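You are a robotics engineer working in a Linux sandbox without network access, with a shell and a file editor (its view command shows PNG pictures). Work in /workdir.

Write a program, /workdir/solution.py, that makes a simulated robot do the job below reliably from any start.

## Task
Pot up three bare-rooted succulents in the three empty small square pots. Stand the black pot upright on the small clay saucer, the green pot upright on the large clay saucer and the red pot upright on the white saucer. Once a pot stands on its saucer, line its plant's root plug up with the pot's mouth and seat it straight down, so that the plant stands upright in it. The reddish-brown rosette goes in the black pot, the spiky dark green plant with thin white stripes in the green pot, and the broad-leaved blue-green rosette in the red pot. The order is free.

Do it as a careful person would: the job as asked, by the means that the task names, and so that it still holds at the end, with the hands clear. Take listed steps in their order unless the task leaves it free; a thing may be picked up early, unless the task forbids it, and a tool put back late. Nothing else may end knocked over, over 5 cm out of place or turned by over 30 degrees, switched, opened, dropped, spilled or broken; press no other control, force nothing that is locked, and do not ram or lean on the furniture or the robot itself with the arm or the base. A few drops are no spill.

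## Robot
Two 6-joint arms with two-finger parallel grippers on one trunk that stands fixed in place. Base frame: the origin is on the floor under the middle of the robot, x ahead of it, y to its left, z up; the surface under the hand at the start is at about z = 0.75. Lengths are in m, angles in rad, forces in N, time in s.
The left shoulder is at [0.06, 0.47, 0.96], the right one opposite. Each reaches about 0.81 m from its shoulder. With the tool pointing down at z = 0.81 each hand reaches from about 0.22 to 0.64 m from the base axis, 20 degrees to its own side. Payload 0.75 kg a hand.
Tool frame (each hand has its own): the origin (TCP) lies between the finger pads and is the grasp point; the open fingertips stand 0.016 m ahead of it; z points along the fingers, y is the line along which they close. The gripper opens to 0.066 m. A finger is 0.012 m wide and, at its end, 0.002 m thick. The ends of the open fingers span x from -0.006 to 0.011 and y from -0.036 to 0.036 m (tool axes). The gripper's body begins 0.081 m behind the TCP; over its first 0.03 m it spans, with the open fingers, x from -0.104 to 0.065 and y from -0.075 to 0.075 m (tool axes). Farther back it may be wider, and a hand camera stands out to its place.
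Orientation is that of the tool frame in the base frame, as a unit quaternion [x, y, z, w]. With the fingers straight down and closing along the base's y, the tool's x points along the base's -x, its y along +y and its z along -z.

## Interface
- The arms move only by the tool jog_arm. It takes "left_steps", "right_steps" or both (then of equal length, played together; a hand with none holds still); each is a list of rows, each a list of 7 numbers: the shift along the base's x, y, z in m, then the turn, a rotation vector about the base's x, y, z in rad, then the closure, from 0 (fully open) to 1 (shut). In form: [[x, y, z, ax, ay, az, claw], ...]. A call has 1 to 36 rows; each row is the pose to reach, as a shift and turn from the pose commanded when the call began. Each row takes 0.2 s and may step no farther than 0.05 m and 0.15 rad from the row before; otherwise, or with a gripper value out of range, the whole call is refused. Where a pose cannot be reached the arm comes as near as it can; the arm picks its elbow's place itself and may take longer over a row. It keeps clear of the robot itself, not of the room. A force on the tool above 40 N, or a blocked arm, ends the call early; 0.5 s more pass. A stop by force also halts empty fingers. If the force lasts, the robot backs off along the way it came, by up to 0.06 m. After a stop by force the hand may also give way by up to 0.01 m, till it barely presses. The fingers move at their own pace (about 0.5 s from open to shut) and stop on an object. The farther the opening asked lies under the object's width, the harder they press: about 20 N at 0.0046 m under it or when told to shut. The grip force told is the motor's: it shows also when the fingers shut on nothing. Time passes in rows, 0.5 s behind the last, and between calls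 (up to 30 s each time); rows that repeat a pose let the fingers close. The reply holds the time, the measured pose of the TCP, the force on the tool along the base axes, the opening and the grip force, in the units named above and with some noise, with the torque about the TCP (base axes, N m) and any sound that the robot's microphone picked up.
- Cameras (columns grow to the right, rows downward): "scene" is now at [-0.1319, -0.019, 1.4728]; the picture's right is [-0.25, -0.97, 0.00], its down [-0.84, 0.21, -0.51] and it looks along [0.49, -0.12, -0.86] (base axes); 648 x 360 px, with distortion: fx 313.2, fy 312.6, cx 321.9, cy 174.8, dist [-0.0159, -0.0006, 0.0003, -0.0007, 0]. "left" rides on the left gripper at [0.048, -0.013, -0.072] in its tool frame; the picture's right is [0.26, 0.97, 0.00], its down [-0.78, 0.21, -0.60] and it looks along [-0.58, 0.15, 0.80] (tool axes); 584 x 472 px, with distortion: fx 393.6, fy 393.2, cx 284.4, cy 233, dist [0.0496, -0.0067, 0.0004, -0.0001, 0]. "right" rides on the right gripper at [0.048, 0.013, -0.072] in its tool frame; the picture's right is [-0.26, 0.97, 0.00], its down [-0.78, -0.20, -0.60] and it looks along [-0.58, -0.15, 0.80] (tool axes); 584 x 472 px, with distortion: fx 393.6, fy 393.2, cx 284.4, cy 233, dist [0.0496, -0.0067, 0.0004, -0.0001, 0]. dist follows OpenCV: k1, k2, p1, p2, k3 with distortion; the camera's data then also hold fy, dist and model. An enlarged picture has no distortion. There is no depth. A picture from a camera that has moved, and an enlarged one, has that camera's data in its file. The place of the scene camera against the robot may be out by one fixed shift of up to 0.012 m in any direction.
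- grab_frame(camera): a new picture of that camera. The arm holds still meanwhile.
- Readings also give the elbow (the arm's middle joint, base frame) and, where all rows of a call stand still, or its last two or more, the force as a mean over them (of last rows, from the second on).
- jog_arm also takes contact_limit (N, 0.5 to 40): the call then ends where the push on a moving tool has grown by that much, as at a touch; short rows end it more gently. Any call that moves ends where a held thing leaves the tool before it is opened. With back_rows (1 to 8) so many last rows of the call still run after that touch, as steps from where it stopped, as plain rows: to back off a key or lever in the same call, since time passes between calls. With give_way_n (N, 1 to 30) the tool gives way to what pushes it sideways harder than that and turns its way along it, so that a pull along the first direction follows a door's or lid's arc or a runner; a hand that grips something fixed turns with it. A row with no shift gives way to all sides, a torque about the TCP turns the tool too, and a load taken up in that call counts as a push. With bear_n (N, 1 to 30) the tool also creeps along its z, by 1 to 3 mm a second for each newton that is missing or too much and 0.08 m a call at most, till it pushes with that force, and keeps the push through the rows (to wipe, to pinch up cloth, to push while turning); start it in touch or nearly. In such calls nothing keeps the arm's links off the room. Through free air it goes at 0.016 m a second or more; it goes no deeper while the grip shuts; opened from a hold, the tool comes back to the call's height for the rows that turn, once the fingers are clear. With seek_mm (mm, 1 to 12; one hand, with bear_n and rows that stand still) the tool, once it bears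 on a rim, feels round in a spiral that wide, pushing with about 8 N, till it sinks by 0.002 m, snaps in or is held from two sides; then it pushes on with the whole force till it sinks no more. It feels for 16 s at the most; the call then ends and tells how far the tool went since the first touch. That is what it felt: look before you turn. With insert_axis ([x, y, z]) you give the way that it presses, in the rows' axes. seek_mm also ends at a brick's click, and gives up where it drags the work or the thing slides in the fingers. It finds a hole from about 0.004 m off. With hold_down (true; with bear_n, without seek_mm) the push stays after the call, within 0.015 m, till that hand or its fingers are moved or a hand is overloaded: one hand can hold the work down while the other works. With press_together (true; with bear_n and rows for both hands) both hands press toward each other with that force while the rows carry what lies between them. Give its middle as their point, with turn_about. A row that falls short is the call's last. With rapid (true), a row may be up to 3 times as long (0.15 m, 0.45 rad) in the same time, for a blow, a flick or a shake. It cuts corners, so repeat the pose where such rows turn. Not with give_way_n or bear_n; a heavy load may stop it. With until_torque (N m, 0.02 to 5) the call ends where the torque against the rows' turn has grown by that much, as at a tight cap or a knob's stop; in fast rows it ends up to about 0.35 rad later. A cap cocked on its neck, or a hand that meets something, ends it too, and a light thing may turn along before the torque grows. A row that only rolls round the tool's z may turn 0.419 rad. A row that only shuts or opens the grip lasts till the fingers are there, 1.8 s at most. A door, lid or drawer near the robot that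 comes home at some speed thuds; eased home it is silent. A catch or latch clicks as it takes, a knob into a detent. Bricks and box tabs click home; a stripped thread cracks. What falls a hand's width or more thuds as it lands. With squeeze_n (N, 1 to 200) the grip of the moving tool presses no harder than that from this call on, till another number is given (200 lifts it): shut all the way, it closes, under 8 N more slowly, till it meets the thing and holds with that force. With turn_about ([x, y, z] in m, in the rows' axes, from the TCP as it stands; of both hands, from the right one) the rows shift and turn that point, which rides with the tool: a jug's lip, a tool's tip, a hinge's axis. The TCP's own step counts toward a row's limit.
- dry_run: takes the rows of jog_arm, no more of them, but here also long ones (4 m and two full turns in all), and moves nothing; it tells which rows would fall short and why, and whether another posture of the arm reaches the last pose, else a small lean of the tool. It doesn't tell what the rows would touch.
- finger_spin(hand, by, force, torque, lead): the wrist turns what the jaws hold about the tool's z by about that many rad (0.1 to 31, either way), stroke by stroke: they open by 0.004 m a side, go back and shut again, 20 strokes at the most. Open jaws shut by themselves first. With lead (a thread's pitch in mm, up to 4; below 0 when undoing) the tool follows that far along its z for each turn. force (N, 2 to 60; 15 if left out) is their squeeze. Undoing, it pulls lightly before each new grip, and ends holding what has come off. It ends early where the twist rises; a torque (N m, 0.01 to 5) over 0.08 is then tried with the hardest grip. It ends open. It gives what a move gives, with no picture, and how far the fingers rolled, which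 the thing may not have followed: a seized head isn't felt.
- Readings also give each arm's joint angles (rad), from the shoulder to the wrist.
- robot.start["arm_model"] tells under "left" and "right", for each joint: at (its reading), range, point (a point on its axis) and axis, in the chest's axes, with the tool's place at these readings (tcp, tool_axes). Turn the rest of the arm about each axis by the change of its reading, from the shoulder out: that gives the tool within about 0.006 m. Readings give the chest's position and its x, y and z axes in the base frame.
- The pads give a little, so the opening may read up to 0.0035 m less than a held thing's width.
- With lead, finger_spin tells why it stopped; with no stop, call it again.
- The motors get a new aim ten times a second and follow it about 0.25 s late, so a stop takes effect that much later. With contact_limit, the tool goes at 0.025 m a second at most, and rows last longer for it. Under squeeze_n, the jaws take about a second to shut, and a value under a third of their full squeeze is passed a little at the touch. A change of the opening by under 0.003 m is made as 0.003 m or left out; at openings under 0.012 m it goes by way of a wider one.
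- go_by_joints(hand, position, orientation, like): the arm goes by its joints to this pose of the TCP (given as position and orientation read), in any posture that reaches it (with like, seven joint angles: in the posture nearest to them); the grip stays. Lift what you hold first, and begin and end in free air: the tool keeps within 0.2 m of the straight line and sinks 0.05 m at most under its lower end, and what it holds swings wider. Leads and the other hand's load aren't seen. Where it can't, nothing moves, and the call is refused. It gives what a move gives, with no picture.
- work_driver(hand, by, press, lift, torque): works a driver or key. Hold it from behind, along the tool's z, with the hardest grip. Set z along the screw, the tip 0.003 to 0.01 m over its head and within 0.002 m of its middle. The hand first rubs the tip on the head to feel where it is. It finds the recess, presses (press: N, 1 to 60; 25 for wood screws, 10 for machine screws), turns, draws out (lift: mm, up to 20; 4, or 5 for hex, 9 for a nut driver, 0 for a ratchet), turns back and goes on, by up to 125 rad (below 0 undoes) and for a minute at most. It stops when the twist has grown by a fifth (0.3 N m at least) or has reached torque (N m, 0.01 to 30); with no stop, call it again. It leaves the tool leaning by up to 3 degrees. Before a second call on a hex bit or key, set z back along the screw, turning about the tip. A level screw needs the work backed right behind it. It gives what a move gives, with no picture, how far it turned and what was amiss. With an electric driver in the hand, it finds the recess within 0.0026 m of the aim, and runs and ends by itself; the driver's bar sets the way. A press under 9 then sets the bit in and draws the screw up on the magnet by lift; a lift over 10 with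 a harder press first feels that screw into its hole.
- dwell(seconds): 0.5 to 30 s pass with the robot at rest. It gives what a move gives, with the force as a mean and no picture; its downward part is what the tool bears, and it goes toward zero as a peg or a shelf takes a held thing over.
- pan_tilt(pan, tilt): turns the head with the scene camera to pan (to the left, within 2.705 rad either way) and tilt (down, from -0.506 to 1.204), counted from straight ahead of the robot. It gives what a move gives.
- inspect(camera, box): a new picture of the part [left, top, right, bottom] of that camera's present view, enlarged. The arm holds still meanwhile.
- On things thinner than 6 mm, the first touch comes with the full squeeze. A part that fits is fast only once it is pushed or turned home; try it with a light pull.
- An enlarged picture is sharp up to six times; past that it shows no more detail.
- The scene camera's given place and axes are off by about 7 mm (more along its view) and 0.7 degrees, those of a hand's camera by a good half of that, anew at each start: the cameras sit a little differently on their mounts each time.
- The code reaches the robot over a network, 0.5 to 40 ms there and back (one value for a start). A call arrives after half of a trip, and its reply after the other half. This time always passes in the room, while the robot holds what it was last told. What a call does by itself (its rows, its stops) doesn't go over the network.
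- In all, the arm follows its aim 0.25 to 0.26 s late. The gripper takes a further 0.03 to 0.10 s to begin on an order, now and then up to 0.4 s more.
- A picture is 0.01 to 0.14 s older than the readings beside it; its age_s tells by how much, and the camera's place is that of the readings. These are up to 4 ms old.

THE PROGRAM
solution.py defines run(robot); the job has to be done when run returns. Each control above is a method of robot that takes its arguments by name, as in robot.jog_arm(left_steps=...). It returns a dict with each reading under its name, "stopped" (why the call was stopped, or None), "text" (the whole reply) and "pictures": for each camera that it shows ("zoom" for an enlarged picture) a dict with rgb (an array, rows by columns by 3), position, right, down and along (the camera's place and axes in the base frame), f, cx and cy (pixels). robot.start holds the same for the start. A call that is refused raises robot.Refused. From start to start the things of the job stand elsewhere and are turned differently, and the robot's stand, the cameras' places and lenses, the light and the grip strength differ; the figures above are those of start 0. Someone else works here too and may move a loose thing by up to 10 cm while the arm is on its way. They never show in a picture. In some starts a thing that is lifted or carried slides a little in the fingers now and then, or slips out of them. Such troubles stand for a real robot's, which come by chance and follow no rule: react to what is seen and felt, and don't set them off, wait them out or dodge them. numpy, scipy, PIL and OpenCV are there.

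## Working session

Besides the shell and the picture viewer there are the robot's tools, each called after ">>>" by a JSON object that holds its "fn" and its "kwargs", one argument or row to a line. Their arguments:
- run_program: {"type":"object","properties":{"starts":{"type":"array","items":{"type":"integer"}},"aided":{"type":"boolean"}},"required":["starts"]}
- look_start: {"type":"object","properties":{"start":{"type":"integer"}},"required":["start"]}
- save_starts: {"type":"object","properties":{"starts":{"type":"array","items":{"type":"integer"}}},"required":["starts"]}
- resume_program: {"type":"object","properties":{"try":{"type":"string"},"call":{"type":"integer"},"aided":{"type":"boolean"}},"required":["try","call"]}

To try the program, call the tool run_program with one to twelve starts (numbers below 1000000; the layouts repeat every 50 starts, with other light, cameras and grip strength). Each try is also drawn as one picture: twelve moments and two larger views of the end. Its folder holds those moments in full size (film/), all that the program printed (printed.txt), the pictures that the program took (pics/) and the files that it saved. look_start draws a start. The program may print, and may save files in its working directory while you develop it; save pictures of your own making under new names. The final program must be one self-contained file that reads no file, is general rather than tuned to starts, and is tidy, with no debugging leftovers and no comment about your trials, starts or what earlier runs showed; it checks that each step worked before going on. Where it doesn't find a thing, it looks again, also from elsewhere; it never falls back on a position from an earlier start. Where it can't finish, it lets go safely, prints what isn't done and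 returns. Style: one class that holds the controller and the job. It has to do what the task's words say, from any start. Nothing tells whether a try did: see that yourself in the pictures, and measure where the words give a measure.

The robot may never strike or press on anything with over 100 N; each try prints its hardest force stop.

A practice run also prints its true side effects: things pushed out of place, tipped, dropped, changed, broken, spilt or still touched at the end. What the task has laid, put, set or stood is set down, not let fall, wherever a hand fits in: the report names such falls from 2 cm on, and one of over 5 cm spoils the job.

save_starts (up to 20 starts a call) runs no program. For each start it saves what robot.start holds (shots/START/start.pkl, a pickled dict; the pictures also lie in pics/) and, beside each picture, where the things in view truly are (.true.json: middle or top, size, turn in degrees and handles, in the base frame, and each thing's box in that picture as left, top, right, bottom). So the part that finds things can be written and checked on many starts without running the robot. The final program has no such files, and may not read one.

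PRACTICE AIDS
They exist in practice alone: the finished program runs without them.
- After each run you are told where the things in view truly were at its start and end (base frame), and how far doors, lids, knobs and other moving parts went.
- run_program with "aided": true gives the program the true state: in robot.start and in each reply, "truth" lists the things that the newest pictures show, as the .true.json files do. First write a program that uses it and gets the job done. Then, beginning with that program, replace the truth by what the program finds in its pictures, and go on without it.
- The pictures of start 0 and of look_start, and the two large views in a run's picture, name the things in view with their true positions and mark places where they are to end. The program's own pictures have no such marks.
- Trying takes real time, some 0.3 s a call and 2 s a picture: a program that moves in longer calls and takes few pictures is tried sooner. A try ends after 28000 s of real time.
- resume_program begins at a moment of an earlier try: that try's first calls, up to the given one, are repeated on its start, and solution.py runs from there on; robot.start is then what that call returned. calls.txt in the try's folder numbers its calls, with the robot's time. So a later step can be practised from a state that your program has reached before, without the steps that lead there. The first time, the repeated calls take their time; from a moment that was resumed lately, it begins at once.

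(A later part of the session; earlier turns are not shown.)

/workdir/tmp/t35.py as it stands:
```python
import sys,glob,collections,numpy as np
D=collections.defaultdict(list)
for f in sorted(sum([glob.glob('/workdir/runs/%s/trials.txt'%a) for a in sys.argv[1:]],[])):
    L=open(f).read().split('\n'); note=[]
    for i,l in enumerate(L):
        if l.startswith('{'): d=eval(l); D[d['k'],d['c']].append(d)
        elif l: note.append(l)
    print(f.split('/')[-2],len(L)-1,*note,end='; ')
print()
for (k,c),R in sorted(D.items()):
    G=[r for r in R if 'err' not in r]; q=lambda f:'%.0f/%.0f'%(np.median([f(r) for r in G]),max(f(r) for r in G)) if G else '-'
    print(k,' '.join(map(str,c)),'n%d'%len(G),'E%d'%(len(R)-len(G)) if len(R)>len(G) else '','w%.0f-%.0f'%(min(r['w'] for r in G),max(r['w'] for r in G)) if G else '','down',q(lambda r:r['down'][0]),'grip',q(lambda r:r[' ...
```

>>> {"fn": "run_program", "kwargs": {
  "starts": [100,102,104,107,108,111,113,116,119,122,125,127],
  "aided": true
}}

```text
start 100: the program ran to its end; ended at 2130 s after 887 calls; force stops 3, the hardest at 40 N; side effects: none; picture: runs/036_start100/film.png
truly, at the start (base frame, m): red houseleek nursery pot middle [0.351, 0.126, 0.779], turned -12.0 degrees; pot saucer top [0.467, 0.118, 0.758], turned -85.0 degrees; zebra haworthia nursery pot middle [0.324, -0.072, 0.779], turned -172.0 degrees; clay saucer top [0.458, -0.107, 0.758], turned 88.0 degrees; blue echeveria nursery pot middle [0.322, -0.431, 0.779], turned -141.0 degrees; saucer top [0.482, -0.385, 0.754], turned 101.0 degrees; red houseleek middle [0.468, 0.272, 0.793], turned -145.0 degrees; pot spare top [0.351, 0.126, 0.753], turned -12.0 degrees; zebra haworthia middle [0.306, 0.045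, 0.803], turned -12.0 degrees; pot spare top [0.324, -0.072, 0.753], turned -172.0 degrees; blue echeveria middle [0.309, -0.158, 0.797], turned -30.0 degrees; pot red top [0.322, -0.431, 0.753], turned -141.0 degrees; plant saucer middle [0.467, 0.118, 0.76], turned -85.0 degrees; clay saucer middle [0.458, -0.107, 0.764], turned 88.0 degrees; white saucer middle [0.482, -0.385, 0.761], turned 101.0 degrees; metal scoop middle [0.595, 0.25, 0.771], turned 82.0 degrees
truly, at the end (base frame, m): red houseleek nursery pot middle [0.351, 0.126, 0.779], turned -12.0 degrees; pot saucer top [0.467, 0.118, 0.758], turned -85.0 degrees; zebra haworthia nursery pot middle [0.329, -0.081, 0.779], turned 180.0 degrees; clay saucer top [0.458, -0.107, 0.758], turned 88.0 degrees; blue echeveria nursery pot middle [0.322, -0.431, 0.779], turned -141.0 degrees; saucer top [0.482, -0.385, 0.754], turned 101.0 degrees; red houseleek middle [0.446, 0.276, 0.793], turned 2.0 degrees; pot spare top [0.351, 0.126, 0.753], turned -12.0 degrees; zebra haworthia middle [0.387, -0.04, 0.787], turned 63.0 degrees; pot spare top [0.329, -0.081, 0.753], turned 180.0 degrees; blue echeveria middle [0.297, -0.164, 0.778], turned -74.0 degrees; pot red top [0.322, -0.431, 0.753], turned -141.0 degrees; clay saucer middle [0.458, -0.107, 0.764], turned 88.0 degrees; white saucer middle [0.482, -0.385, 0.761], turned 101.0 degrees; plant saucer middle [0.467, 0.118, 0.76], turned -85.0 degrees; watering jug middle [0.635, 0.535, 0.822], turned 110.0 degrees
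truly, parts that move: plant mister trigger turns from 0 (shut) to 20 (open) degrees: -0 at the start, -0 to -0 on the way, -0 at the end
   STOP 65 stopped in row 4 (left hand): the held thing left the tool; the commanded pose is now the 
   STOP 94 stopped in row 3 (left hand): the held thing left the tool; the commanded pose is now the 
   STOP 405 stopped in row 6 (left hand): the held thing left the tool; the commanded pose is now the 
   STOP 628 stopped in row 5 (left hand): the force on the tool passed its limit at 40 N (the readings
   STOP 862 stopped in row 7 (right hand): the force on the tool passed its limit at 40 N (the reading
   STOP 870 stopped in row 5 (right hand): the force on the tool passed its limit at 40 N (the reading

start 102: the program ran to its end; ended at 1827 s after 768 calls; force stops 13, the hardest at 60 N; side effects: houseleek on the floor; picture: runs/036_start102/film.png
truly, at the start (base frame, m): red houseleek nursery pot middle [0.307, 0.126, 0.779], turned 152.0 degrees; pot saucer top [0.449, 0.098, 0.758], turned 60.0 degrees; zebra haworthia nursery pot middle [0.3, -0.112, 0.779], turned 56.0 degrees; clay saucer top [0.485, -0.087, 0.758], turned 29.0 degrees; blue echeveria nursery pot middle [0.333, -0.41, 0.779], turned 18.0 degrees; saucer top [0.519, -0.352, 0.754], turned -160.0 degrees; red houseleek middle [0.293, 0.235, 0.793], turned -174.0 degrees; pot spare top [0.307, 0.126, 0.753], turned 152.0 degrees; zebra haworthia middle [0.308, -0.011, 0.803], turned -70.0 degrees; pot spare top [0.3, -0.112, 0.753], turned 56.0 degrees; blue echeveria middle [0.305, -0.272, 0.797], turned -84.0 degrees; pot red top [0.333, -0.41, 0.753], turned 18.0 degrees; white saucer middle [0.519, -0.352, 0.761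], turned -160.0 degrees; plant saucer middle [0.449, 0.098, 0.76], turned 60.0 degrees; clay saucer middle [0.485, -0.087, 0.764], turned 29.0 degrees; green echeveria middle [0.705, -0.231, 0.801], turned -89.0 degrees
truly, at the end (base frame, m): red houseleek nursery pot middle [0.305, 0.147, 0.779], turned -134.0 degrees; pot saucer top [0.449, 0.098, 0.758], turned 60.0 degrees; zebra haworthia nursery pot middle [0.3, -0.112, 0.779], turned 56.0 degrees; clay saucer top [0.485, -0.087, 0.758], turned 29.0 degrees; blue echeveria nursery pot middle [0.333, -0.41, 0.779], turned 18.0 degrees; saucer top [0.519, -0.352, 0.754], turned -160.0 degrees; red houseleek middle [0.236, 0.285, 0.027], turned 129.0 degrees; pot spare top [0.305, 0.147, 0.753], turned -134.0 degrees; zebra haworthia middle [0.375, 0.041, 0.774], turned 39.0 degrees; pot spare top [0.3, -0.112, 0.753], turned 56.0 degrees; blue echeveria middle [0.35, -0.255, 0.797], turned -109.0 degrees; pot red top [0.333, -0.41, 0.753], turned 18.0 degrees; white saucer middle [0.519, -0.352, 0.761], turned -160.0 degrees; clay saucer middle [0.485, -0.087, 0.764], turned 29.0 degrees; green echeveria middle [0.705, -0.231, 0.801], turned -89.0 degrees; watering jug middle [0.635, 0.535, 0.822], turned 110.0 degrees
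   STOP 134 stopped in row 5 (right hand): the held thing left the tool; the commanded pose is now the
   STOP 255 stopped in row 8 (left hand): the force on the tool passed its limit at 43 N (the readings
   STOP 263 stopped in row 7 (left hand): the force on the tool passed its limit at 47 N (the readings
   STOP 373 stopped in row 4 (right hand): the held thing left the tool; the commanded pose is now the
   STOP 439 stopped in row 6 (left hand): the held thing left the tool; the commanded pose is now the 
   STOP 516 stopped in row 10 (left hand): the force on the tool passed its limit at 43 N (the reading
   STOP 523 stopped in row 10 (left hand): the force on the tool passed its limit at 46 N (the reading
   STOP 546 stopped in row 12 (right hand): the force on the tool passed its limit at 43 N (the readin
   STOP 571 stopped in row 12 (right hand): the force on the tool passed its limit at 40 N (the readin
   STOP 635 stopped in row 10 (right hand): the force on the tool passed its limit at 49 N (the readin
   STOP 643 stopped in row 7 (right hand): the force on the tool passed its limit at 40 N (the reading
   STOP 651 stopped in row 10 (right hand): the force on the tool passed its limit at 53 N (the readin
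   STOP 675 stopped in row 10 (right hand): the force on the tool passed its limit at 60 N (the readin
   STOP 714 stopped in row 5 (right hand): the force on the tool passed its limit at 41 N (the reading
   STOP 750 stopped in row 4 (right hand): the held thing left the tool; the commanded pose is now the
   STOP 758 stopped in row 11 (right hand): the force on the tool passed its limit at 48 N (the readin
   STOP 766 stopped in row 5 (right hand): the force on the tool passed its limit at 41 N (the reading

start 104: the program ran to its end; ended at 1513 s after 617 calls; force stops 2, the hardest at 40 N; side effects: echeveria blue is still touched; picture: runs/036_start104/film.png
truly, at the start (base frame, m): red houseleek nursery pot middle [0.283, 0.076, 0.779], turned 20.0 degrees; pot saucer top [0.412, 0.138, 0.758], turned -85.0 degrees; zebra haworthia nursery pot middle [0.272, -0.105, 0.779], turned -81.0 degrees; clay saucer top [0.433, -0.07, 0.758], turned 115.0 degrees; blue echeveria nursery pot middle [0.353, -0.452, 0.779], turned -70.0 degrees; saucer top [0.395, -0.288, 0.754], turned -91.0 degrees; red houseleek middle [0.288, 0.31, 0.793], turned 74.0 degrees; pot spare top [0.283, 0.076, 0.753], turned 20.0 degrees; zebra haworthia middle [0.268, -0.018, 0.803], turned -94.0 degrees; blue echeveria middle [0.251, -0.207, 0.797], turned 175.0 degrees; pot red top [0.353, -0.452, 0.753], turned -70.0 degrees; plant saucer middle [0.412, 0.138, 0.76], turned -85.0 degrees; clay saucer middle [0.433, -0.07, 0.764], turned 115.0 degrees; white saucer middle [0.395, -0.288, 0.761], turned -91.0 degrees; metal scoop middle [0.545, 0.2, 0.771], turned 82.0 degrees; potting mix tub middle [0.625, -0.015, 0.785], turned -90.0 degrees
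truly, at the end (base frame, m): red houseleek nursery pot middle [0.283, 0.076, 0.779], turned 20.0 degrees; pot saucer top [0.412, 0.138, 0.758], turned -85.0 degrees; zebra haworthia nursery pot middle [0.272, -0.105, 0.779], turned -81.0 degrees; clay saucer top [0.433, -0.07, 0.758], turned 115.0 degrees; blue echeveria nursery pot middle [0.353, -0.452, 0.779], turned -70.0 degrees; saucer top [0.395, -0.288, 0.754], turned -91.0 degrees; red houseleek middle [0.274, 0.285, 0.793], turned -17.0 degrees; zebra haworthia middle [0.234, -0.004, 0.771], turned -102.0 degrees; blue echeveria middle [0.203, -0.258, 0.761], turned -6.0 degrees; pot red top [0.353, -0.452, 0.753], turned -70.0 degrees; white saucer middle [0.395, -0.288, 0.761], turned -91.0 degrees; clay saucer middle [0.433, -0.07, 0.764], turned 115.0 degrees; watering jug middle [0.585, 0.485, 0.822], turned 110.0 degrees; plant saucer middle [0.412, 0.138, 0.76], turned -85.0 degrees; metal scoop middle [0.545, 0.2, 0.771], turned 82.0 degrees; plant mister trigger middle [0.715, 0.261, 0.93], turned to -0.0 degrees (shut 0.0, open 20.0)
truly, parts that move: plant mister trigger turns from 0 (shut) to 20 (open) degrees: -0 at the start, -0 to -0 on the way, -0 at the end
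   STOP 535 stopped in row 6 (right hand): the force on the tool passed its limit at 40 N (the reading
   STOP 557 stopped in row 7 (right hand): the force on the tool passed its limit at 40 N (the reading

start 107: the program ran to its end; ended at 1629 s after 695 calls; force stops 0; side effects: none; picture: runs/036_start107/film.png
truly, at the start (base frame, m): red houseleek nursery pot middle [0.368, 0.178, 0.779], turned -170.0 degrees; pot saucer top [0.475, 0.14, 0.758], turned -93.0 degrees; zebra haworthia nursery pot middle [0.308, -0.111, 0.779], turned -80.0 degrees; clay saucer top [0.498, -0.029, 0.758], turned 3.0 degrees; blue echeveria nursery pot middle [0.319, -0.363, 0.779], turned 152.0 degrees; saucer top [0.493, -0.366, 0.754], turned -96.0 degrees; red houseleek middle [0.346, 0.41, 0.793], turned 169.0 degrees; pot spare top [0.368, 0.178, 0.753], turned -170.0 degrees; zebra haworthia middle [0.342, 0.002, 0.803], turned 179.0 degrees; blue echeveria middle [0.299, -0.213, 0.797], turned -100.0 degrees; pot red top [0.319, -0.363, 0.753], turned 152.0 degrees; white saucer middle [0.493, -0.366, 0.761], turned -96.0 degrees; plant saucer middle [0.475, 0.14, 0.76], turned -93.0 degrees; clay saucer middle [0.498, -0.029, 0.764], turned 3.0 degrees; green echeveria middle [0.705, -0.231, 0.801], turned -89.0 degrees; green echeveria nursery pot middle [0.709, -0.229, 0.779], turned -89.0 degrees
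truly, at the end (base frame, m): red houseleek nursery pot middle [0.368, 0.178, 0.779], turned -170.0 degrees; pot saucer top [0.475, 0.14, 0.758], turned -93.0 degrees; zebra haworthia nursery pot middle [0.308, -0.111, 0.779], turned -80.0 degrees; clay saucer top [0.498, -0.029, 0.758], turned 3.0 degrees; blue echeveria nursery pot middle [0.338, -0.389, 0.779], turned 154.0 degrees; saucer top [0.493, -0.366, 0.754], turned -96.0 degrees; red houseleek middle [0.371, 0.432, 0.793], turned 55.0 degrees; pot spare top [0.368, 0.178, 0.753], turned -170.0 degrees; zebra haworthia middle [0.465, 0.07, 0.782], turned 117.0 degrees; pot spare top [0.308, -0.111, 0.753], turned -80.0 degrees; blue echeveria middle [0.326, -0.327, 0.776], turned 117.0 degrees; pot red top [0.338, -0.389, 0.753], turned 154.0 degrees; white saucer middle [0.493, -0.366, 0.761], turned -96.0 degrees; clay saucer middle [0.498, -0.029, 0.764], turned 3.0 degrees; watering jug middle [0.635, 0.535, 0.822], turned 110.0 degrees; green echeveria middle [0.705, -0.231, 0.801], turned -89.0 degrees
   STOP 43 stopped in row 5 (right hand): the held thing left the tool; the commanded pose is now the
   STOP 236 stopped in row 15 (right hand): the held thing left the tool; the commanded pose is now th
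   STOP 693 stopped in row 6 (right hand): the held thing left the tool; the commanded pose is now the

start 108: the program ran to its end; ended at 1684 s after 803 calls; force stops 2, the hardest at 54 N; side effects: echeveria blue on the floor; houseleek on the floor; houseleek was dropped, not set down; echeveria blue was dropped, not set down; picture: runs/036_start108/film.png
truly, at the start (base frame, m): red houseleek nursery pot middle [0.353, 0.151, 0.779], turned -101.0 degrees; pot saucer top [0.49, 0.248, 0.758], turned -87.0 degrees; zebra haworthia nursery pot middle [0.375, -0.089, 0.779], turned 133.0 degrees; clay saucer top [0.538, -0.012, 0.758], turned -16.0 degrees; blue echeveria nursery pot middle [0.379, -0.39, 0.779], turned -82.0 degrees; saucer top [0.561, -0.305, 0.754], turned -118.0 degrees; red houseleek middle [0.354, 0.306, 0.793], turned -145.0 degrees; pot spare top [0.353, 0.151, 0.753], turned -101.0 degrees; zebra haworthia middle [0.375, 0.05, 0.803], turned 30.0 degrees; pot spare top [0.375, -0.089, 0.753], turned 133.0 degrees; blue echeveria middle [0.353, -0.211, 0.797], turned -43.0 degrees; pot red top [0.379, -0.39, 0.753], turned -82.0 degrees; white saucer middle [0.561, -0.305, 0.761], turned -118.0 degrees; clay saucer middle [0.538, -0.012, 0.764], turned -16.0 degrees; plant saucer middle [0.49, 0.248, 0.76], turned -87.0 degrees; metal scoop middle [0.645, 0.25, 0.771], turned 82.0 degrees
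truly, at the end (base frame, m): red houseleek nursery pot middle [0.353, 0.151, 0.779], turned -101.0 degrees; pot saucer top [0.49, 0.248, 0.758], turned -87.0 degrees; zebra haworthia nursery pot middle [0.375, -0.089, 0.779], turned 133.0 degrees; clay saucer top [0.538, -0.012, 0.758], turned -16.0 degrees; blue echeveria nursery pot middle [0.379, -0.39, 0.779], turned -82.0 degrees; saucer top [0.561, -0.305, 0.754], turned -118.0 degrees; red houseleek middle [-0.128, 0.868, 0.023], turned -4.0 degrees; pot spare top [0.353, 0.151, 0.753], turned -101.0 degrees; zebra haworthia middle [0.447, 0.102, 0.803], turned 104.0 degrees; pot red top [0.379, -0.39, 0.753], turned -82.0 degrees; plant saucer middle [0.49, 0.248, 0.76], turned -87.0 degrees; metal scoop middle [0.645, 0.25, 0.771], turned 82.0 degrees; watering jug middle [0.685, 0.535, 0.822], turned 110.0 degrees; spoon middle [0.722, 0.25, 0.759], turned -84.0 degrees; clay saucer middle [0.538, -0.012, 0.764], turned -16.0 degrees; plant mister trigger middle [0.815, 0.311, 0.93], turned to -0.0 degrees (shut 0.0, open 20.0)
truly, parts that move: plant mister trigger turns from 0 (shut) to 20 (open) degrees: -0 at the start, -0 to -0 on the way, -0 at the end
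   STOP 754 stopped in row 9 (left hand): the force on the tool passed its limit at 54 N (the readings
   STOP 780 stopped in row 11 (right hand): the force on the tool passed its limit at 40 N (the readin

start 111: the program ran to its end; ended at 1976 s after 826 calls; force stops 3, the hardest at 54 N; side effects: pot spare tipped; echeveria blue on the floor; picture: runs/036_start111/film.png
truly, at the start (base frame, m): red houseleek nursery pot middle [0.296, 0.077, 0.779], turned 46.0 degrees; pot saucer top [0.435, 0.138, 0.758], turned -96.0 degrees; zebra haworthia nursery pot middle [0.296, -0.154, 0.779], turned -179.0 degrees; clay saucer top [0.473, -0.061, 0.758], turned 154.0 degrees; blue echeveria nursery pot middle [0.318, -0.464, 0.779], turned 16.0 degrees; saucer top [0.503, -0.314, 0.754], turned -34.0 degrees; red houseleek middle [0.361, 0.289, 0.793], turned -36.0 degrees; pot spare top [0.296, 0.077, 0.753], turned 46.0 degrees; zebra haworthia middle [0.309, -0.016, 0.803], turned 73.0 degrees; pot spare top [0.296, -0.154, 0.753], turned -179.0 degrees; blue echeveria middle [0.307, -0.247, 0.797], turned -10.0 degrees; pot red top [0.318, -0.464, 0.753], turned 16.0 degrees; clay saucer middle [0.473, -0.061, 0.764], turned 154.0 degrees; plant saucer middle [0.435, 0.138, 0.76], turned -96.0 degrees; white saucer middle [0.503, -0.314, 0.761], turned -34.0 degrees; metal scoop middle [0.595, 0.2, 0.771], turned 82.0 degrees
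truly, at the end (base frame, m): pot saucer top [0.435, 0.138, 0.758], turned -96.0 degrees; zebra haworthia nursery pot middle [0.296, -0.154, 0.779], turned -179.0 degrees; clay saucer top [0.473, -0.061, 0.758], turned 154.0 degrees; blue echeveria nursery pot middle [0.318, -0.464, 0.779], turned 16.0 degrees; saucer top [0.503, -0.314, 0.754], turned -34.0 degrees; red houseleek middle [0.368, 0.296, 0.793], turned 39.0 degrees; zebra haworthia middle [0.297, -0.016, 0.772], turned 66.0 degrees; pot spare top [0.296, -0.154, 0.753], turned -179.0 degrees; blue echeveria middle [0.042, -0.336, 0.026], turned -65.0 degrees; pot red top [0.318, -0.464, 0.753], turned 16.0 degrees; white saucer middle [0.503, -0.314, 0.761], turned -34.0 degrees; clay saucer middle [0.473, -0.061, 0.764], turned 154.0 degrees; watering jug middle [0.635, 0.485, 0.822], turned 110.0 degrees; plant saucer middle [0.435, 0.138, 0.76], turned -96.0 degrees; green echeveria middle [0.705, -0.281, 0.801], turned -89.0 degrees; green echeveria nursery pot middle [0.709, -0.279, 0.779], turned -89.0 degrees
   STOP 778 stopped in row 7 (right hand): the force on the tool passed its limit at 40 N (the reading
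   STOP 801 stopped in row 4 (right hand): the force on the tool passed its limit at 40 N (the reading
   STOP 824 stopped in row 10 (right hand): the force on the tool passed its limit at 54 N (the readin

start 113: the program ran to its end; ended at 1429 s after 610 calls; force stops 0; side effects: echeveria blue on the floor; picture: runs/036_start113/film.png
truly, at the start (base frame, m): red houseleek nursery pot middle [0.341, 0.208, 0.779], turned 91.0 degrees; pot saucer top [0.455, 0.184, 0.758], turned 30.0 degrees; zebra haworthia nursery pot middle [0.322, 0.009, 0.779], turned -92.0 degrees; clay saucer top [0.477, 0.003, 0.758], turned -165.0 degrees; blue echeveria nursery pot middle [0.343, -0.232, 0.779], turned -6.0 degrees; saucer top [0.481, -0.218, 0.754], turned 94.0 degrees; red houseleek middle [0.448, 0.331, 0.793], turned 126.0 degrees; pot spare top [0.341, 0.208, 0.753], turned 91.0 degrees; zebra haworthia middle [0.311, 0.108, 0.803], turned -14.0 degrees; pot spare top [0.322, 0.009, 0.753], turned -92.0 degrees; blue echeveria middle [0.298, -0.103, 0.797], turned 73.0 degrees; pot red top [0.343, -0.232, 0.753], turned -6.0 degrees; plant saucer middle [0.455, 0.184, 0.76], turned 30.0 degrees; clay saucer middle [0.477, 0.003, 0.764], turned -165.0 degrees; metal scoop middle [0.595, 0.3, 0.771], turned 82.0 degrees; white saucer middle [0.481, -0.218, 0.761], turned 94.0 degrees
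truly, at the end (base frame, m): red houseleek nursery pot middle [0.341, 0.208, 0.779], turned 91.0 degrees; pot saucer top [0.455, 0.184, 0.758], turned 30.0 degrees; zebra haworthia nursery pot middle [0.307, -0.018, 0.779], turned -92.0 degrees; clay saucer top [0.477, 0.003, 0.758], turned -165.0 degrees; blue echeveria nursery pot middle [0.343, -0.232, 0.779], turned -6.0 degrees; red houseleek middle [0.445, 0.327, 0.793], turned -80.0 degrees; pot spare top [0.341, 0.208, 0.753], turned 91.0 degrees; zebra haworthia middle [0.376, 0.109, 0.774], turned 34.0 degrees; pot spare top [0.307, -0.018, 0.753], turned -92.0 degrees; blue echeveria middle [0.124, -0.295, 0.061], turned 42.0 degrees; pot red top [0.343, -0.232, 0.753], turned -6.0 degrees; clay saucer middle [0.477, 0.003, 0.764], turned -165.0 degrees; white saucer middle [0.481, -0.218, 0.761], turned 94.0 degrees; plant saucer middle [0.455, 0.184, 0.76], turned 30.0 degrees; watering jug middle [0.635, 0.585, 0.822], turned 110.0 degrees; metal scoop middle [0.595, 0.3, 0.771], turned 82.0 degrees
truly, parts that move: plant mister trigger turns from 0 (shut) to 20 (open) degrees: -0 at the start, -0 to -0 on the way, -0 at the end
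   STOP 12 stopped in row 6 (left hand): the held thing left the tool; the commanded pose is now the 
   STOP 49 stopped in row 1 (left hand): the held thing left the tool; the commanded pose is now the 
   STOP 61 stopped in row 1 (left hand): the held thing left the tool; the commanded pose is now the

start 116: the program ran to its end; ended at 1018 s after 426 calls; force stops 0; side effects: none; picture: runs/036_start116/film.png
truly, at the start (base frame, m): red houseleek nursery pot middle [0.35, 0.166, 0.779], turned -177.0 degrees; pot saucer top [0.453, 0.217, 0.758], turned 83.0 degrees; zebra haworthia nursery pot middle [0.314, -0.096, 0.779], turned -164.0 degrees; clay saucer top [0.509, 0.003, 0.758], turned 93.0 degrees; blue echeveria nursery pot middle [0.322, -0.324, 0.779], turned -80.0 degrees; saucer top [0.475, -0.205, 0.754], turned 95.0 degrees; red houseleek middle [0.327, 0.395, 0.793], turned 115.0 degrees; pot spare top [0.35, 0.166, 0.753], turned -177.0 degrees; zebra haworthia middle [0.344, 0.056, 0.803], turned 113.0 degrees; pot spare top [0.314, -0.096, 0.753], turned -164.0 degrees; blue echeveria middle [0.299, -0.226, 0.797], turned -100.0 degrees; pot red top [0.322, -0.324, 0.753], turned -80.0 degrees; plant saucer middle [0.453, 0.217, 0.76], turned 83.0 degrees; clay saucer middle [0.509, 0.003, 0.764], turned 93.0 degrees; metal scoop middle [0.595, 0.25, 0.771], turned 82.0 degrees; white saucer middle [0.475, -0.205, 0.761], turned 95.0 degrees
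truly, at the end (base frame, m): red houseleek nursery pot middle [0.35, 0.166, 0.779], turned -177.0 degrees; pot saucer top [0.453, 0.217, 0.758], turned 83.0 degrees; zebra haworthia nursery pot middle [0.314, -0.096, 0.779], turned -164.0 degrees; clay saucer top [0.509, 0.003, 0.758], turned 93.0 degrees; blue echeveria nursery pot middle [0.329, -0.372, 0.779], turned -79.0 degrees; saucer top [0.475, -0.205, 0.754], turned 95.0 degrees; red houseleek middle [0.326, 0.42, 0.793], turned -93.0 degrees; pot spare top [0.35, 0.166, 0.753], turned -177.0 degrees; zebra haworthia middle [0.402, 0.078, 0.774], turned 80.0 degrees; blue echeveria middle [0.291, -0.247, 0.778], turned -113.0 degrees; pot red top [0.329, -0.372, 0.753], turned -79.0 degrees; white saucer middle [0.475, -0.205, 0.761], turned 95.0 degrees; clay saucer middle [0.509, 0.003, 0.764], turned 93.0 degrees; plant saucer middle [0.453, 0.217, 0.76], turned 83.0 degrees; watering jug middle [0.635, 0.535, 0.822], turned 110.0 degrees; green echeveria middle [0.705, -0.231, 0.801], turned -89.0 degrees
   STOP 12 stopped in row 1 (left hand): the held thing left the tool; the commanded pose is now the 
   STOP 424 stopped in row 5 (right hand): the held thing left the tool; the commanded pose is now the

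start 119: the program ran to its end; ended at 2033 s after 871 calls; force stops 1, the hardest at 41 N; side effects: echeveria blue on the floor; picture: runs/036_start119/film.png
truly, at the start (base frame, m): red houseleek nursery pot middle [0.406, 0.182, 0.779], turned 178.0 degrees; pot saucer top [0.521, 0.194, 0.758], turned -87.0 degrees; zebra haworthia nursery pot middle [0.387, -0.058, 0.779], turned 6.0 degrees; clay saucer top [0.532, 0.017, 0.758], turned -21.0 degrees; blue echeveria nursery pot middle [0.466, -0.332, 0.779], turned -177.0 degrees; saucer top [0.51, -0.2, 0.754], turned -90.0 degrees; red houseleek middle [0.425, 0.337, 0.793], turned -10.0 degrees; pot spare top [0.406, 0.182, 0.753], turned 178.0 degrees; zebra haworthia middle [0.35, 0.055, 0.803], turned 103.0 degrees; pot spare top [0.387, -0.058, 0.753], turned 6.0 degrees; blue echeveria middle [0.359, -0.287, 0.797], turned -170.0 degrees; pot red top [0.466, -0.332, 0.753], turned -177.0 degrees; white saucer middle [0.51, -0.2, 0.761], turned -90.0 degrees; clay saucer middle [0.532, 0.017, 0.764], turned -21.0 degrees; plant saucer middle [0.521, 0.194, 0.76], turned -87.0 degrees; green echeveria middle [0.755, -0.181, 0.801], turned -89.0 degrees
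truly, at the end (base frame, m): red houseleek nursery pot middle [0.406, 0.182, 0.779], turned 178.0 degrees; pot saucer top [0.521, 0.194, 0.758], turned -87.0 degrees; zebra haworthia nursery pot middle [0.387, -0.058, 0.779], turned 6.0 degrees; clay saucer top [0.532, 0.017, 0.758], turned -21.0 degrees; blue echeveria nursery pot middle [0.466, -0.332, 0.779], turned -177.0 degrees; saucer top [0.51, -0.2, 0.754], turned -90.0 degrees; red houseleek middle [0.419, 0.3, 0.793], turned -27.0 degrees; pot spare top [0.406, 0.182, 0.753], turned 178.0 degrees; zebra haworthia middle [0.444, 0.082, 0.803], turned 173.0 degrees; pot spare top [0.387, -0.058, 0.753], turned 6.0 degrees; pot red top [0.466, -0.332, 0.753], turned -177.0 degrees; white saucer middle [0.51, -0.2, 0.761], turned -90.0 degrees; plant saucer middle [0.521, 0.194, 0.76], turned -87.0 degrees; metal scoop middle [0.645, 0.3, 0.771], turned 82.0 degrees; watering jug middle [0.685, 0.585, 0.822], turned 110.0 degrees
   STOP 161 stopped in row 4 (left hand): the held thing left the tool; the commanded pose is now the 
   STOP 248 stopped in row 5 (right hand): the held thing left the tool; the commanded pose is now the
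   STOP 419 stopped in row 2 (right hand): the held thing left the tool; the commanded pose is now the
   STOP 430 stopped in row 5 (left hand): the held thing left the tool; the commanded pose is now the 
   STOP 510 stopped in row 6 (left hand): the force on the tool passed its limit at 41 N (the readings

start 122: the program ran to its end; ended at 1920 s after 819 calls; force stops 5, the hardest at 49 N; side effects: none; picture: runs/036_start122/film.png
truly, at the start (base frame, m): red houseleek nursery pot middle [0.347, 0.167, 0.779], turned 36.0 degrees; pot saucer top [0.511, 0.288, 0.758], turned 121.0 degrees; zebra haworthia nursery pot middle [0.396, -0.044, 0.779], turned -179.0 degrees; clay saucer top [0.512, -0.029, 0.758], turned -1.0 degrees; blue echeveria nursery pot middle [0.352, -0.299, 0.779], turned -45.0 degrees; saucer top [0.563, -0.266, 0.754], turned 159.0 degrees; red houseleek middle [0.376, 0.372, 0.793], turned 142.0 degrees; pot spare top [0.347, 0.167, 0.753], turned 36.0 degrees; zebra haworthia middle [0.379, 0.052, 0.803], turned -5.0 degrees; pot spare top [0.396, -0.044, 0.753], turned -179.0 degrees; blue echeveria middle [0.358, -0.184, 0.797], turned 70.0 degrees; pot red top [0.352, -0.299, 0.753], turned -45.0 degrees; clay saucer middle [0.512, -0.029, 0.764], turned -1.0 degrees; plant saucer middle [0.511, 0.288, 0.76], turned 121.0 degrees; white saucer middle [0.563, -0.266, 0.761], turned 159.0 degrees; metal scoop middle [0.645, 0.25, 0.771], turned 82.0 degrees
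truly, at the end (base frame, m): red houseleek nursery pot middle [0.338, 0.19, 0.779], turned 68.0 degrees; pot saucer top [0.511, 0.288, 0.758], turned 121.0 degrees; zebra haworthia nursery pot middle [0.395, -0.046, 0.779], turned -177.0 degrees; clay saucer top [0.512, -0.029, 0.758], turned -1.0 degrees; blue echeveria nursery pot middle [0.355, -0.301, 0.779], turned -50.0 degrees; saucer top [0.563, -0.266, 0.754], turned 159.0 degrees; red houseleek middle [0.414, 0.364, 0.793], turned 93.0 degrees; pot spare top [0.338, 0.19, 0.753], turned 68.0 degrees; zebra haworthia middle [0.389, 0.123, 0.774], turned -173.0 degrees; pot spare top [0.395, -0.046, 0.753], turned -177.0 degrees; blue echeveria middle [0.357, -0.176, 0.773], turned 156.0 degrees; pot red top [0.355, -0.301, 0.753], turned -50.0 degrees; white saucer middle [0.563, -0.266, 0.761], turned 159.0 degrees; clay saucer middle [0.512, -0.029, 0.764], turned -1.0 degrees; plant saucer middle [0.511, 0.288, 0.76], turned 121.0 degrees; watering jug middle [0.685, 0.535, 0.822], turned 110.0 degrees
   STOP 59 stopped in row 3 (left hand): the held thing left the tool; the commanded pose is now the 
   STOP 698 stopped in row 6 (left hand): the force on the tool passed its limit at 41 N (the readings
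   STOP 709 stopped in row 6 (right hand): the force on the tool passed its limit at 40 N (the reading
   STOP 746 stopped in row 6 (right hand): the force on the tool passed its limit at 49 N (the reading
   STOP 754 stopped in row 12 (right hand): the force on the tool passed its limit at 49 N (the readin
   STOP 777 stopped in row 5 (right hand): the force on the tool passed its limit at 40 N (the reading
   STOP 817 stopped in row 1 (right hand): the held thing left the tool; the commanded pose is now the

start 125: the program ran to its end; ended at 1680 s after 695 calls; force stops 3, the hardest at 56 N; side effects: none; picture: runs/036_start125/film.png
truly, at the start (base frame, m): red houseleek nursery pot middle [0.405, 0.064, 0.779], turned 17.0 degrees; pot saucer top [0.503, 0.181, 0.758], turned 27.0 degrees; zebra haworthia nursery pot middle [0.374, -0.155, 0.779], turned -33.0 degrees; clay saucer top [0.527, -0.04, 0.758], turned 91.0 degrees; blue echeveria nursery pot middle [0.505, -0.446, 0.779], turned 112.0 degrees; saucer top [0.51, -0.3, 0.754], turned -90.0 degrees; red houseleek middle [0.363, 0.161, 0.793], turned -9.0 degrees; pot spare top [0.405, 0.064, 0.753], turned 17.0 degrees; zebra haworthia middle [0.367, -0.027, 0.803], turned 90.0 degrees; pot spare top [0.374, -0.155, 0.753], turned -33.0 degrees; blue echeveria middle [0.363, -0.329, 0.797], turned -75.0 degrees; pot red top [0.505, -0.446, 0.753], turned 112.0 degrees; white saucer middle [0.51, -0.3, 0.761], turned -90.0 degrees; plant saucer middle [0.503, 0.181, 0.76], turned 27.0 degrees; clay saucer middle [0.527, -0.04, 0.764], turned 91.0 degrees; metal scoop middle [0.645, 0.2, 0.771], turned 82.0 degrees
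truly, at the end (base frame, m): red houseleek nursery pot middle [0.404, 0.072, 0.779], turned 13.0 degrees; pot saucer top [0.503, 0.181, 0.758], turned 27.0 degrees; zebra haworthia nursery pot middle [0.374, -0.155, 0.779], turned -33.0 degrees; clay saucer top [0.527, -0.04, 0.758], turned 91.0 degrees; blue echeveria nursery pot middle [0.505, -0.446, 0.779], turned 112.0 degrees; saucer top [0.511, -0.3, 0.754], turned -91.0 degrees; red houseleek middle [0.354, 0.159, 0.793], turned 129.0 degrees; pot spare top [0.404, 0.072, 0.753], turned 13.0 degrees; zebra haworthia middle [0.401, 0.021, 0.803], turned -174.0 degrees; pot spare top [0.374, -0.155, 0.753], turned -33.0 degrees; blue echeveria middle [0.406, -0.333, 0.779], turned 98.0 degrees; pot red top [0.505, -0.446, 0.753], turned 112.0 degrees; white saucer middle [0.511, -0.3, 0.761], turned -91.0 degrees; clay saucer middle [0.527, -0.04, 0.764], turned 91.0 degrees; watering jug middle [0.685, 0.485, 0.822], turned 110.0 degrees; plant saucer middle [0.503, 0.181, 0.76], turned 27.0 degrees
   STOP 10 stopped in row 1 (right hand): the held thing left the tool; the commanded pose is now the
   STOP 139 stopped in row 6 (right hand): the held thing left the tool; the commanded pose is now the
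   STOP 571 stopped in row 11 (right hand): the force on the tool passed its limit at 56 N (the readin
   STOP 630 stopped in row 11 (right hand): the force on the tool passed its limit at 47 N (the readin
   STOP 637 stopped in row 11 (right hand): the force on the tool passed its limit at 55 N (the readin
   STOP 693 stopped in row 7 (right hand): the held thing left the tool; the commanded pose is now the

start 127: the program ran to its end; ended at 715 s after 298 calls; force stops 3, the hardest at 48 N; side effects: none; picture: runs/036_start127/film.png
truly, at the start (base frame, m): red houseleek nursery pot middle [0.298, 0.211, 0.779], turned 51.0 degrees; pot saucer top [0.402, 0.255, 0.758], turned 94.0 degrees; zebra haworthia nursery pot middle [0.272, -0.024, 0.779], turned -68.0 degrees; clay saucer top [0.42, -0.006, 0.758], turned -94.0 degrees; blue echeveria nursery pot middle [0.261, -0.352, 0.779], turned -56.0 degrees; saucer top [0.463, -0.274, 0.754], turned -123.0 degrees; red houseleek middle [0.362, 0.411, 0.793], turned -33.0 degrees; pot spare top [0.298, 0.211, 0.753], turned 51.0 degrees; zebra haworthia middle [0.28, 0.088, 0.803], turned -49.0 degrees; blue echeveria middle [0.247, -0.159, 0.797], turned -106.0 degrees; pot red top [0.261, -0.352, 0.753], turned -56.0 degrees; clay saucer middle [0.42, -0.006, 0.764], turned -94.0 degrees; plant saucer middle [0.402, 0.255, 0.76], turned 94.0 degrees; metal scoop middle [0.545, 0.3, 0.771], turned 82.0 degrees; potting mix tub middle [0.625, 0.085, 0.785], turned -90.0 degrees; white saucer middle [0.463, -0.274, 0.761], turned -123.0 degrees
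truly, at the end (base frame, m): red houseleek nursery pot middle [0.298, 0.211, 0.779], turned 51.0 degrees; pot saucer top [0.402, 0.255, 0.758], turned 94.0 degrees; zebra haworthia nursery pot middle [0.272, -0.024, 0.779], turned -68.0 degrees; clay saucer top [0.42, -0.006, 0.758], turned -94.0 degrees; blue echeveria nursery pot middle [0.261, -0.352, 0.779], turned -56.0 degrees; saucer top [0.463, -0.274, 0.754], turned -123.0 degrees; red houseleek middle [0.368, 0.409, 0.793], turned -43.0 degrees; pot spare top [0.298, 0.211, 0.753], turned 51.0 degrees; zebra haworthia middle [-0.081, 0.195, 0.072], turned 23.0 degrees; pot spare top [0.272, -0.024, 0.753], turned -68.0 degrees; blue echeveria middle [0.224, -0.085, 0.767], turned -81.0 degrees; pot red top [0.261, -0.352, 0.753], turned -56.0 degrees; clay saucer middle [0.42, -0.006, 0.764], turned -94.0 degrees; white saucer middle [0.463, -0.274, 0.761], turned -123.0 degrees; plant saucer middle [0.402, 0.255, 0.76], turned 94.0 degrees; watering jug middle [0.585, 0.585, 0.822], turned 110.0 degrees
truly, parts that move: plant mister trigger turns from 0 (shut) to 20 (open) degrees: -0 at the start, -0 to -0 on the way, -0 at the end
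   STOP 246 stopped in row 1 (left hand): the force on the tool passed its limit at 40 N (the readings
   STOP 258 stopped in row 12 (right hand): the force on the tool passed its limit at 43 N (the readin
   STOP 266 stopped in row 12 (right hand): the force on the tool passed its limit at 48 N (the readin
   STOP 296 stopped in row 6 (right hand): the held thing left the tool; the commanded pose is now the
```

```bash
cd /workdir && python3 tmp/t35.py '036*'
```

```text
036_start100 64 7 tipped 6 tipped; 036_start102 59 7 tipped 8 tipped; 036_start104 45 7 tipped 6 tipped; 036_start107 48 7 tipped 6 tipped; 036_start108 49 8 tipped 6 tipped; 036_start111 61 7 tipped 6 tipped; 036_start113 46 7 tipped 6 tipped; 036_start116 34 7 tipped 6 tipped; 036_start119 62 6 tipped; 036_start122 61 7 tipped 6 tipped; 036_start125 52 7 tipped 6 tipped; 036_start127 23 7 tipped 8 nothing feasible 6 tipped; 
6 0 0.05 6 -1.8 56 n4  w41-43 down 0/0 grip 3/4 yaw 10/10 tilt 2/4 wig 0/1 slip 4/5 off 2/7 up 0/1
6 0 0.25 9 -1.8 56 n4  w41-42 down 0/0 grip 2/4 yaw 7/8 tilt 2/3 wig 0/1 slip 2/3 off 4/12 up 0/1
6 50 0.05 0 -1.8 56 n0 E4  down - grip - yaw - tilt - wig - slip - off - up -
6 50 0.25 2 -1.5 56 n0 E7  down - grip - yaw - tilt - wig - slip - off - up -
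6 90 0.05 -2 -1.4 56 n2 E4 w47-60 down 12/18 grip 3/5 yaw 0/0 tilt 18/18 wig 1/2 slip 2/3 off 5/6 up 10/13
6 90 0.25 1 -1.4 56 n3 E2 w45-59 down 7/13 grip 8/9 yaw 5/8 tilt 16/22 wig 0/3 slip 1/2 off 8/10 up 57/241
6 130 0.05 6 -0.2 56 n3 E1 w49-50 down 0/0 grip 3/5 yaw 1/2 tilt 0/0 wig 0/2 slip 2/3 off 1/2 up 0/0
6 130 0.25 3 0 56 n4  w49-49 down 0/0 grip 4/6 yaw 0/3 tilt 0/1 wig 0/1 slip 2/3 off 1/1 up 0/0
6 180 0.05 -3 2.7 56 n4  w19-50 down 0/34 grip 5/7 yaw 4/9 tilt 2/7 wig 0/8 slip 3/4 off 8/24 up 4/5
6 180 0.25 0 2.5 56 n4  w41-49 down 0/0 grip 4/7 yaw 6/12 tilt 4/10 wig 0/1 slip 1/2 off 4/7 up 1/4
6 225 0.05 6 1.5 56 n1 E4 w44-44 down 3/3 grip 2/2 yaw 5/5 tilt 12/12 wig 1/1 slip 4/4 off 12/12 up 0/0
6 225 0.25 9 1.2 56 n0 E3  down - grip - yaw - tilt - wig - slip - off - up -
6 270 0.05 0 1.4 56 n0 E4  down - grip - yaw - tilt - wig - slip - off - up -
6 270 0.25 3 1.4 56 n0 E2  down - grip - yaw - tilt - wig - slip - off - up -
6 310 0.05 -3 0.2 56 n3 E1 w49-50 down 0/0 grip 4/4 yaw 1/1 tilt 0/0 wig 0/2 slip 3/3 off 1/1 up 0/0
6 310 0.25 3 0.2 56 n4  w0-49 down 0/201 grip 4/5 yaw 2/2 tilt 0/80 wig 0/3 slip 2/243 off 0/4 up 0/0
7 35 0.45 -3 -6.2 57 n6 E4 w22-50 down 0/2 grip 6/7 yaw 0/3 tilt 2/4 wig 0/2 slip 2/12 off 2/5 up 0/0
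7 35 0.6 -6 -6 70 n11  w25-29 down 0/0 grip 6/11 yaw 2/7 tilt 3/7 wig 0/6 slip 2/7 off 3/7 up 0/0
7 35 0.6 0 -6 57 n10  w23-25 down 0/5 grip 6/11 yaw 1/4 tilt 2/4 wig 0/3 slip 3/11 off 2/6 up 0/0
7 35 0.75 3 -5.9 57 n8  w23-28 down 0/0 grip 8/14 yaw 2/8 tilt 6/14 wig 0/1 slip 2/4 off 8/17 up 0/0
7 90 0.6 -5 0 52 n12  w32-42 down 0/0 grip 2/7 yaw 1/3 tilt 2/3 wig 0/14 slip 2/32 off 2/8 up 0/0
7 90 0.75 0 0 57 n13  w33-42 down 0/0 grip 5/11 yaw 4/8 tilt 8/12 wig 1/12 slip 3/14 off 8/17 up 0/3
7 145 0.75 6 6.2 57 n10 E2 w27-42 down 0/0 grip 2/8 yaw 6/19 tilt 2/7 wig 1/2 slip 2/4 off 2/8 up 0/1
7 155 0.25 -3 7.9 57 n16  w40-52 down 0/6 grip 4/8 yaw 4/8 tilt 2/5 wig 0/3 slip 2/10 off 2/7 up 0/0
7 155 0.45 6 7 57 n13  w40-47 down 0/0 grip 5/7 yaw 6/17 tilt 2/3 wig 0/4 slip 3/20 off 2/9 up 0/4
7 155 0.6 6 6.8 70 n13 E1 w38-53 down 0/2 grip 6/12 yaw 3/7 tilt 5/14 wig 0/4 slip 5/10 off 7/16 up 0/9
7 230 0.75 3 4.4 70 n13  w0-42 down 0/0 grip 2/5 yaw 1/14 tilt 1/2 wig 1/4 slip 3/16 off 2/8 up 0/3
7 255 0.75 6 5.9 57 n11 E1 w0-42 down 0/1 grip 4/19 yaw 6/34 tilt 1/11 wig 1/9 slip 5/30 off 7/41 up 0/77
7 270 0.45 -3 1.2 57 n13 E2 w0-53 down 0/0 grip 9/12 yaw 9/25 tilt 2/6 wig 0/2 slip 3/31 off 4/5 up 0/0
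7 270 0.6 -3 1.2 52 n10 E2 w0-42 down 0/0 grip 3/14 yaw 1/6 tilt 0/6 wig 1/3 slip 4/11 off 1/3 up 0/0
7 280 0.6 3 -2.5 57 n9 E3 w0-48 down 0/0 grip 9/17 yaw 12/38 tilt 1/13 wig 1/70 slip 5/74 off 1/64 up 0/0
7 305 0.6 9 -5.1 57 n8 E3 w0-48 down 0/0 grip 2/7 yaw 1/11 tilt 1/2 wig 0/1 slip 4/7 off 1/1 up 0/0
7 310 0.25 -3 -5.5 57 n11 E1 w0-50 down 0/0 grip 3/8 yaw 1/13 tilt 0/4 wig 0/1 slip 3/9 off 1/4 up 0/0
7 310 0.45 -3 -6.6 80 n10 E3 w0-43 down 0/0 grip 4/8 yaw 8/15 tilt 2/2 wig 1/3 slip 5/10 off 2/8 up 0/0
8 0 0.05 0 -4 56 n19  w49-50 down 0/0 grip 1/3 yaw 0/3 tilt 0/5 wig 1/2 slip 3/6 off 1/4 up 0/0
8 10 0.25 6 -2.1 56 n20  w0-51 down 0/3 grip 1/3 yaw 2/5 tilt 0/10 wig 0/3 slip 3/6 off 1/9 up 0/0
8 20 0.05 0 -2.6 56 n19 E1 w51-53 down 0/0 grip 2/4 yaw 0/1 tilt 0/4 wig 1/3 slip 4/5 off 1/5 up 0/0
8 20 0.25 3 -2.6 56 n19 E1 w0-53 down 0/0 grip 1/3 yaw 0/1 tilt 0/1 wig 0/4 slip 3/6 off 1/4 up 0/1
8 130 0.05 0 -4.2 56 n20  w45-48 down 0/0 grip 3/5 yaw 3/5 tilt 0/1 wig 0/2 slip 3/5 off 1/6 up 0/4
8 130 0.25 3 -4.2 56 n19  w0-49 down 0/0 grip 2/5 yaw 2/4 tilt 0/19 wig 0/3 slip 3/7 off 1/20 up 0/0
8 130 0.45 9 -4.2 56 n19  w46-48 down 0/0 grip 4/5 yaw 2/4 tilt 0/24 wig 1/3 slip 2/21 off 1/530 up 0/207
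8 140 0.05 6 -3.1 56 n19  w45-48 down 0/0 grip 1/4 yaw 1/4 tilt 0/3 wig 0/4 slip 3/9 off 1/4 up 0/0
8 180 0.05 0 4 56 n19  w0-51 down 0/0 grip 1/4 yaw 1/3 tilt 0/1 wig 0/12 slip 4/30 off 0/9 up 0/0
8 195 0.45 9 3.2 56 n20  w50-59 down 0/10 grip 3/6 yaw 1/2 tilt 0/25 wig 1/4 slip 2/13 off 1/9 up 0/109
8 200 0.05 0 4.1 56 n19 E1 w49-53 down 0/4 grip 4/5 yaw 0/2 tilt 0/2 wig 1/4 slip 4/8 off 1/5 up 0/0
8 200 0.25 6 4.3 56 n17 E3 w52-53 down 0/1 grip 3/5 yaw 1/2 tilt 0/4 wig 1/2 slip 3/11 off 1/2 up 0/0
8 310 0.05 0 4.2 56 n19  w45-49 down 0/0 grip 4/6 yaw 3/5 tilt 0/2 wig 1/2 slip 2/10 off 1/7 up 0/0
8 315 0.25 3 2.5 56 n20  w46-55 down 0/3 grip 2/6 yaw 1/3 tilt 0/1 wig 1/3 slip 3/5 off 1/14 up 0/0
8 325 0.05 -6 2.7 56 n19  w46-49 down 0/0 grip 2/5 yaw 2/5 tilt 0/3 wig 1/24 slip 3/10 off 1/20 up 0/0
```

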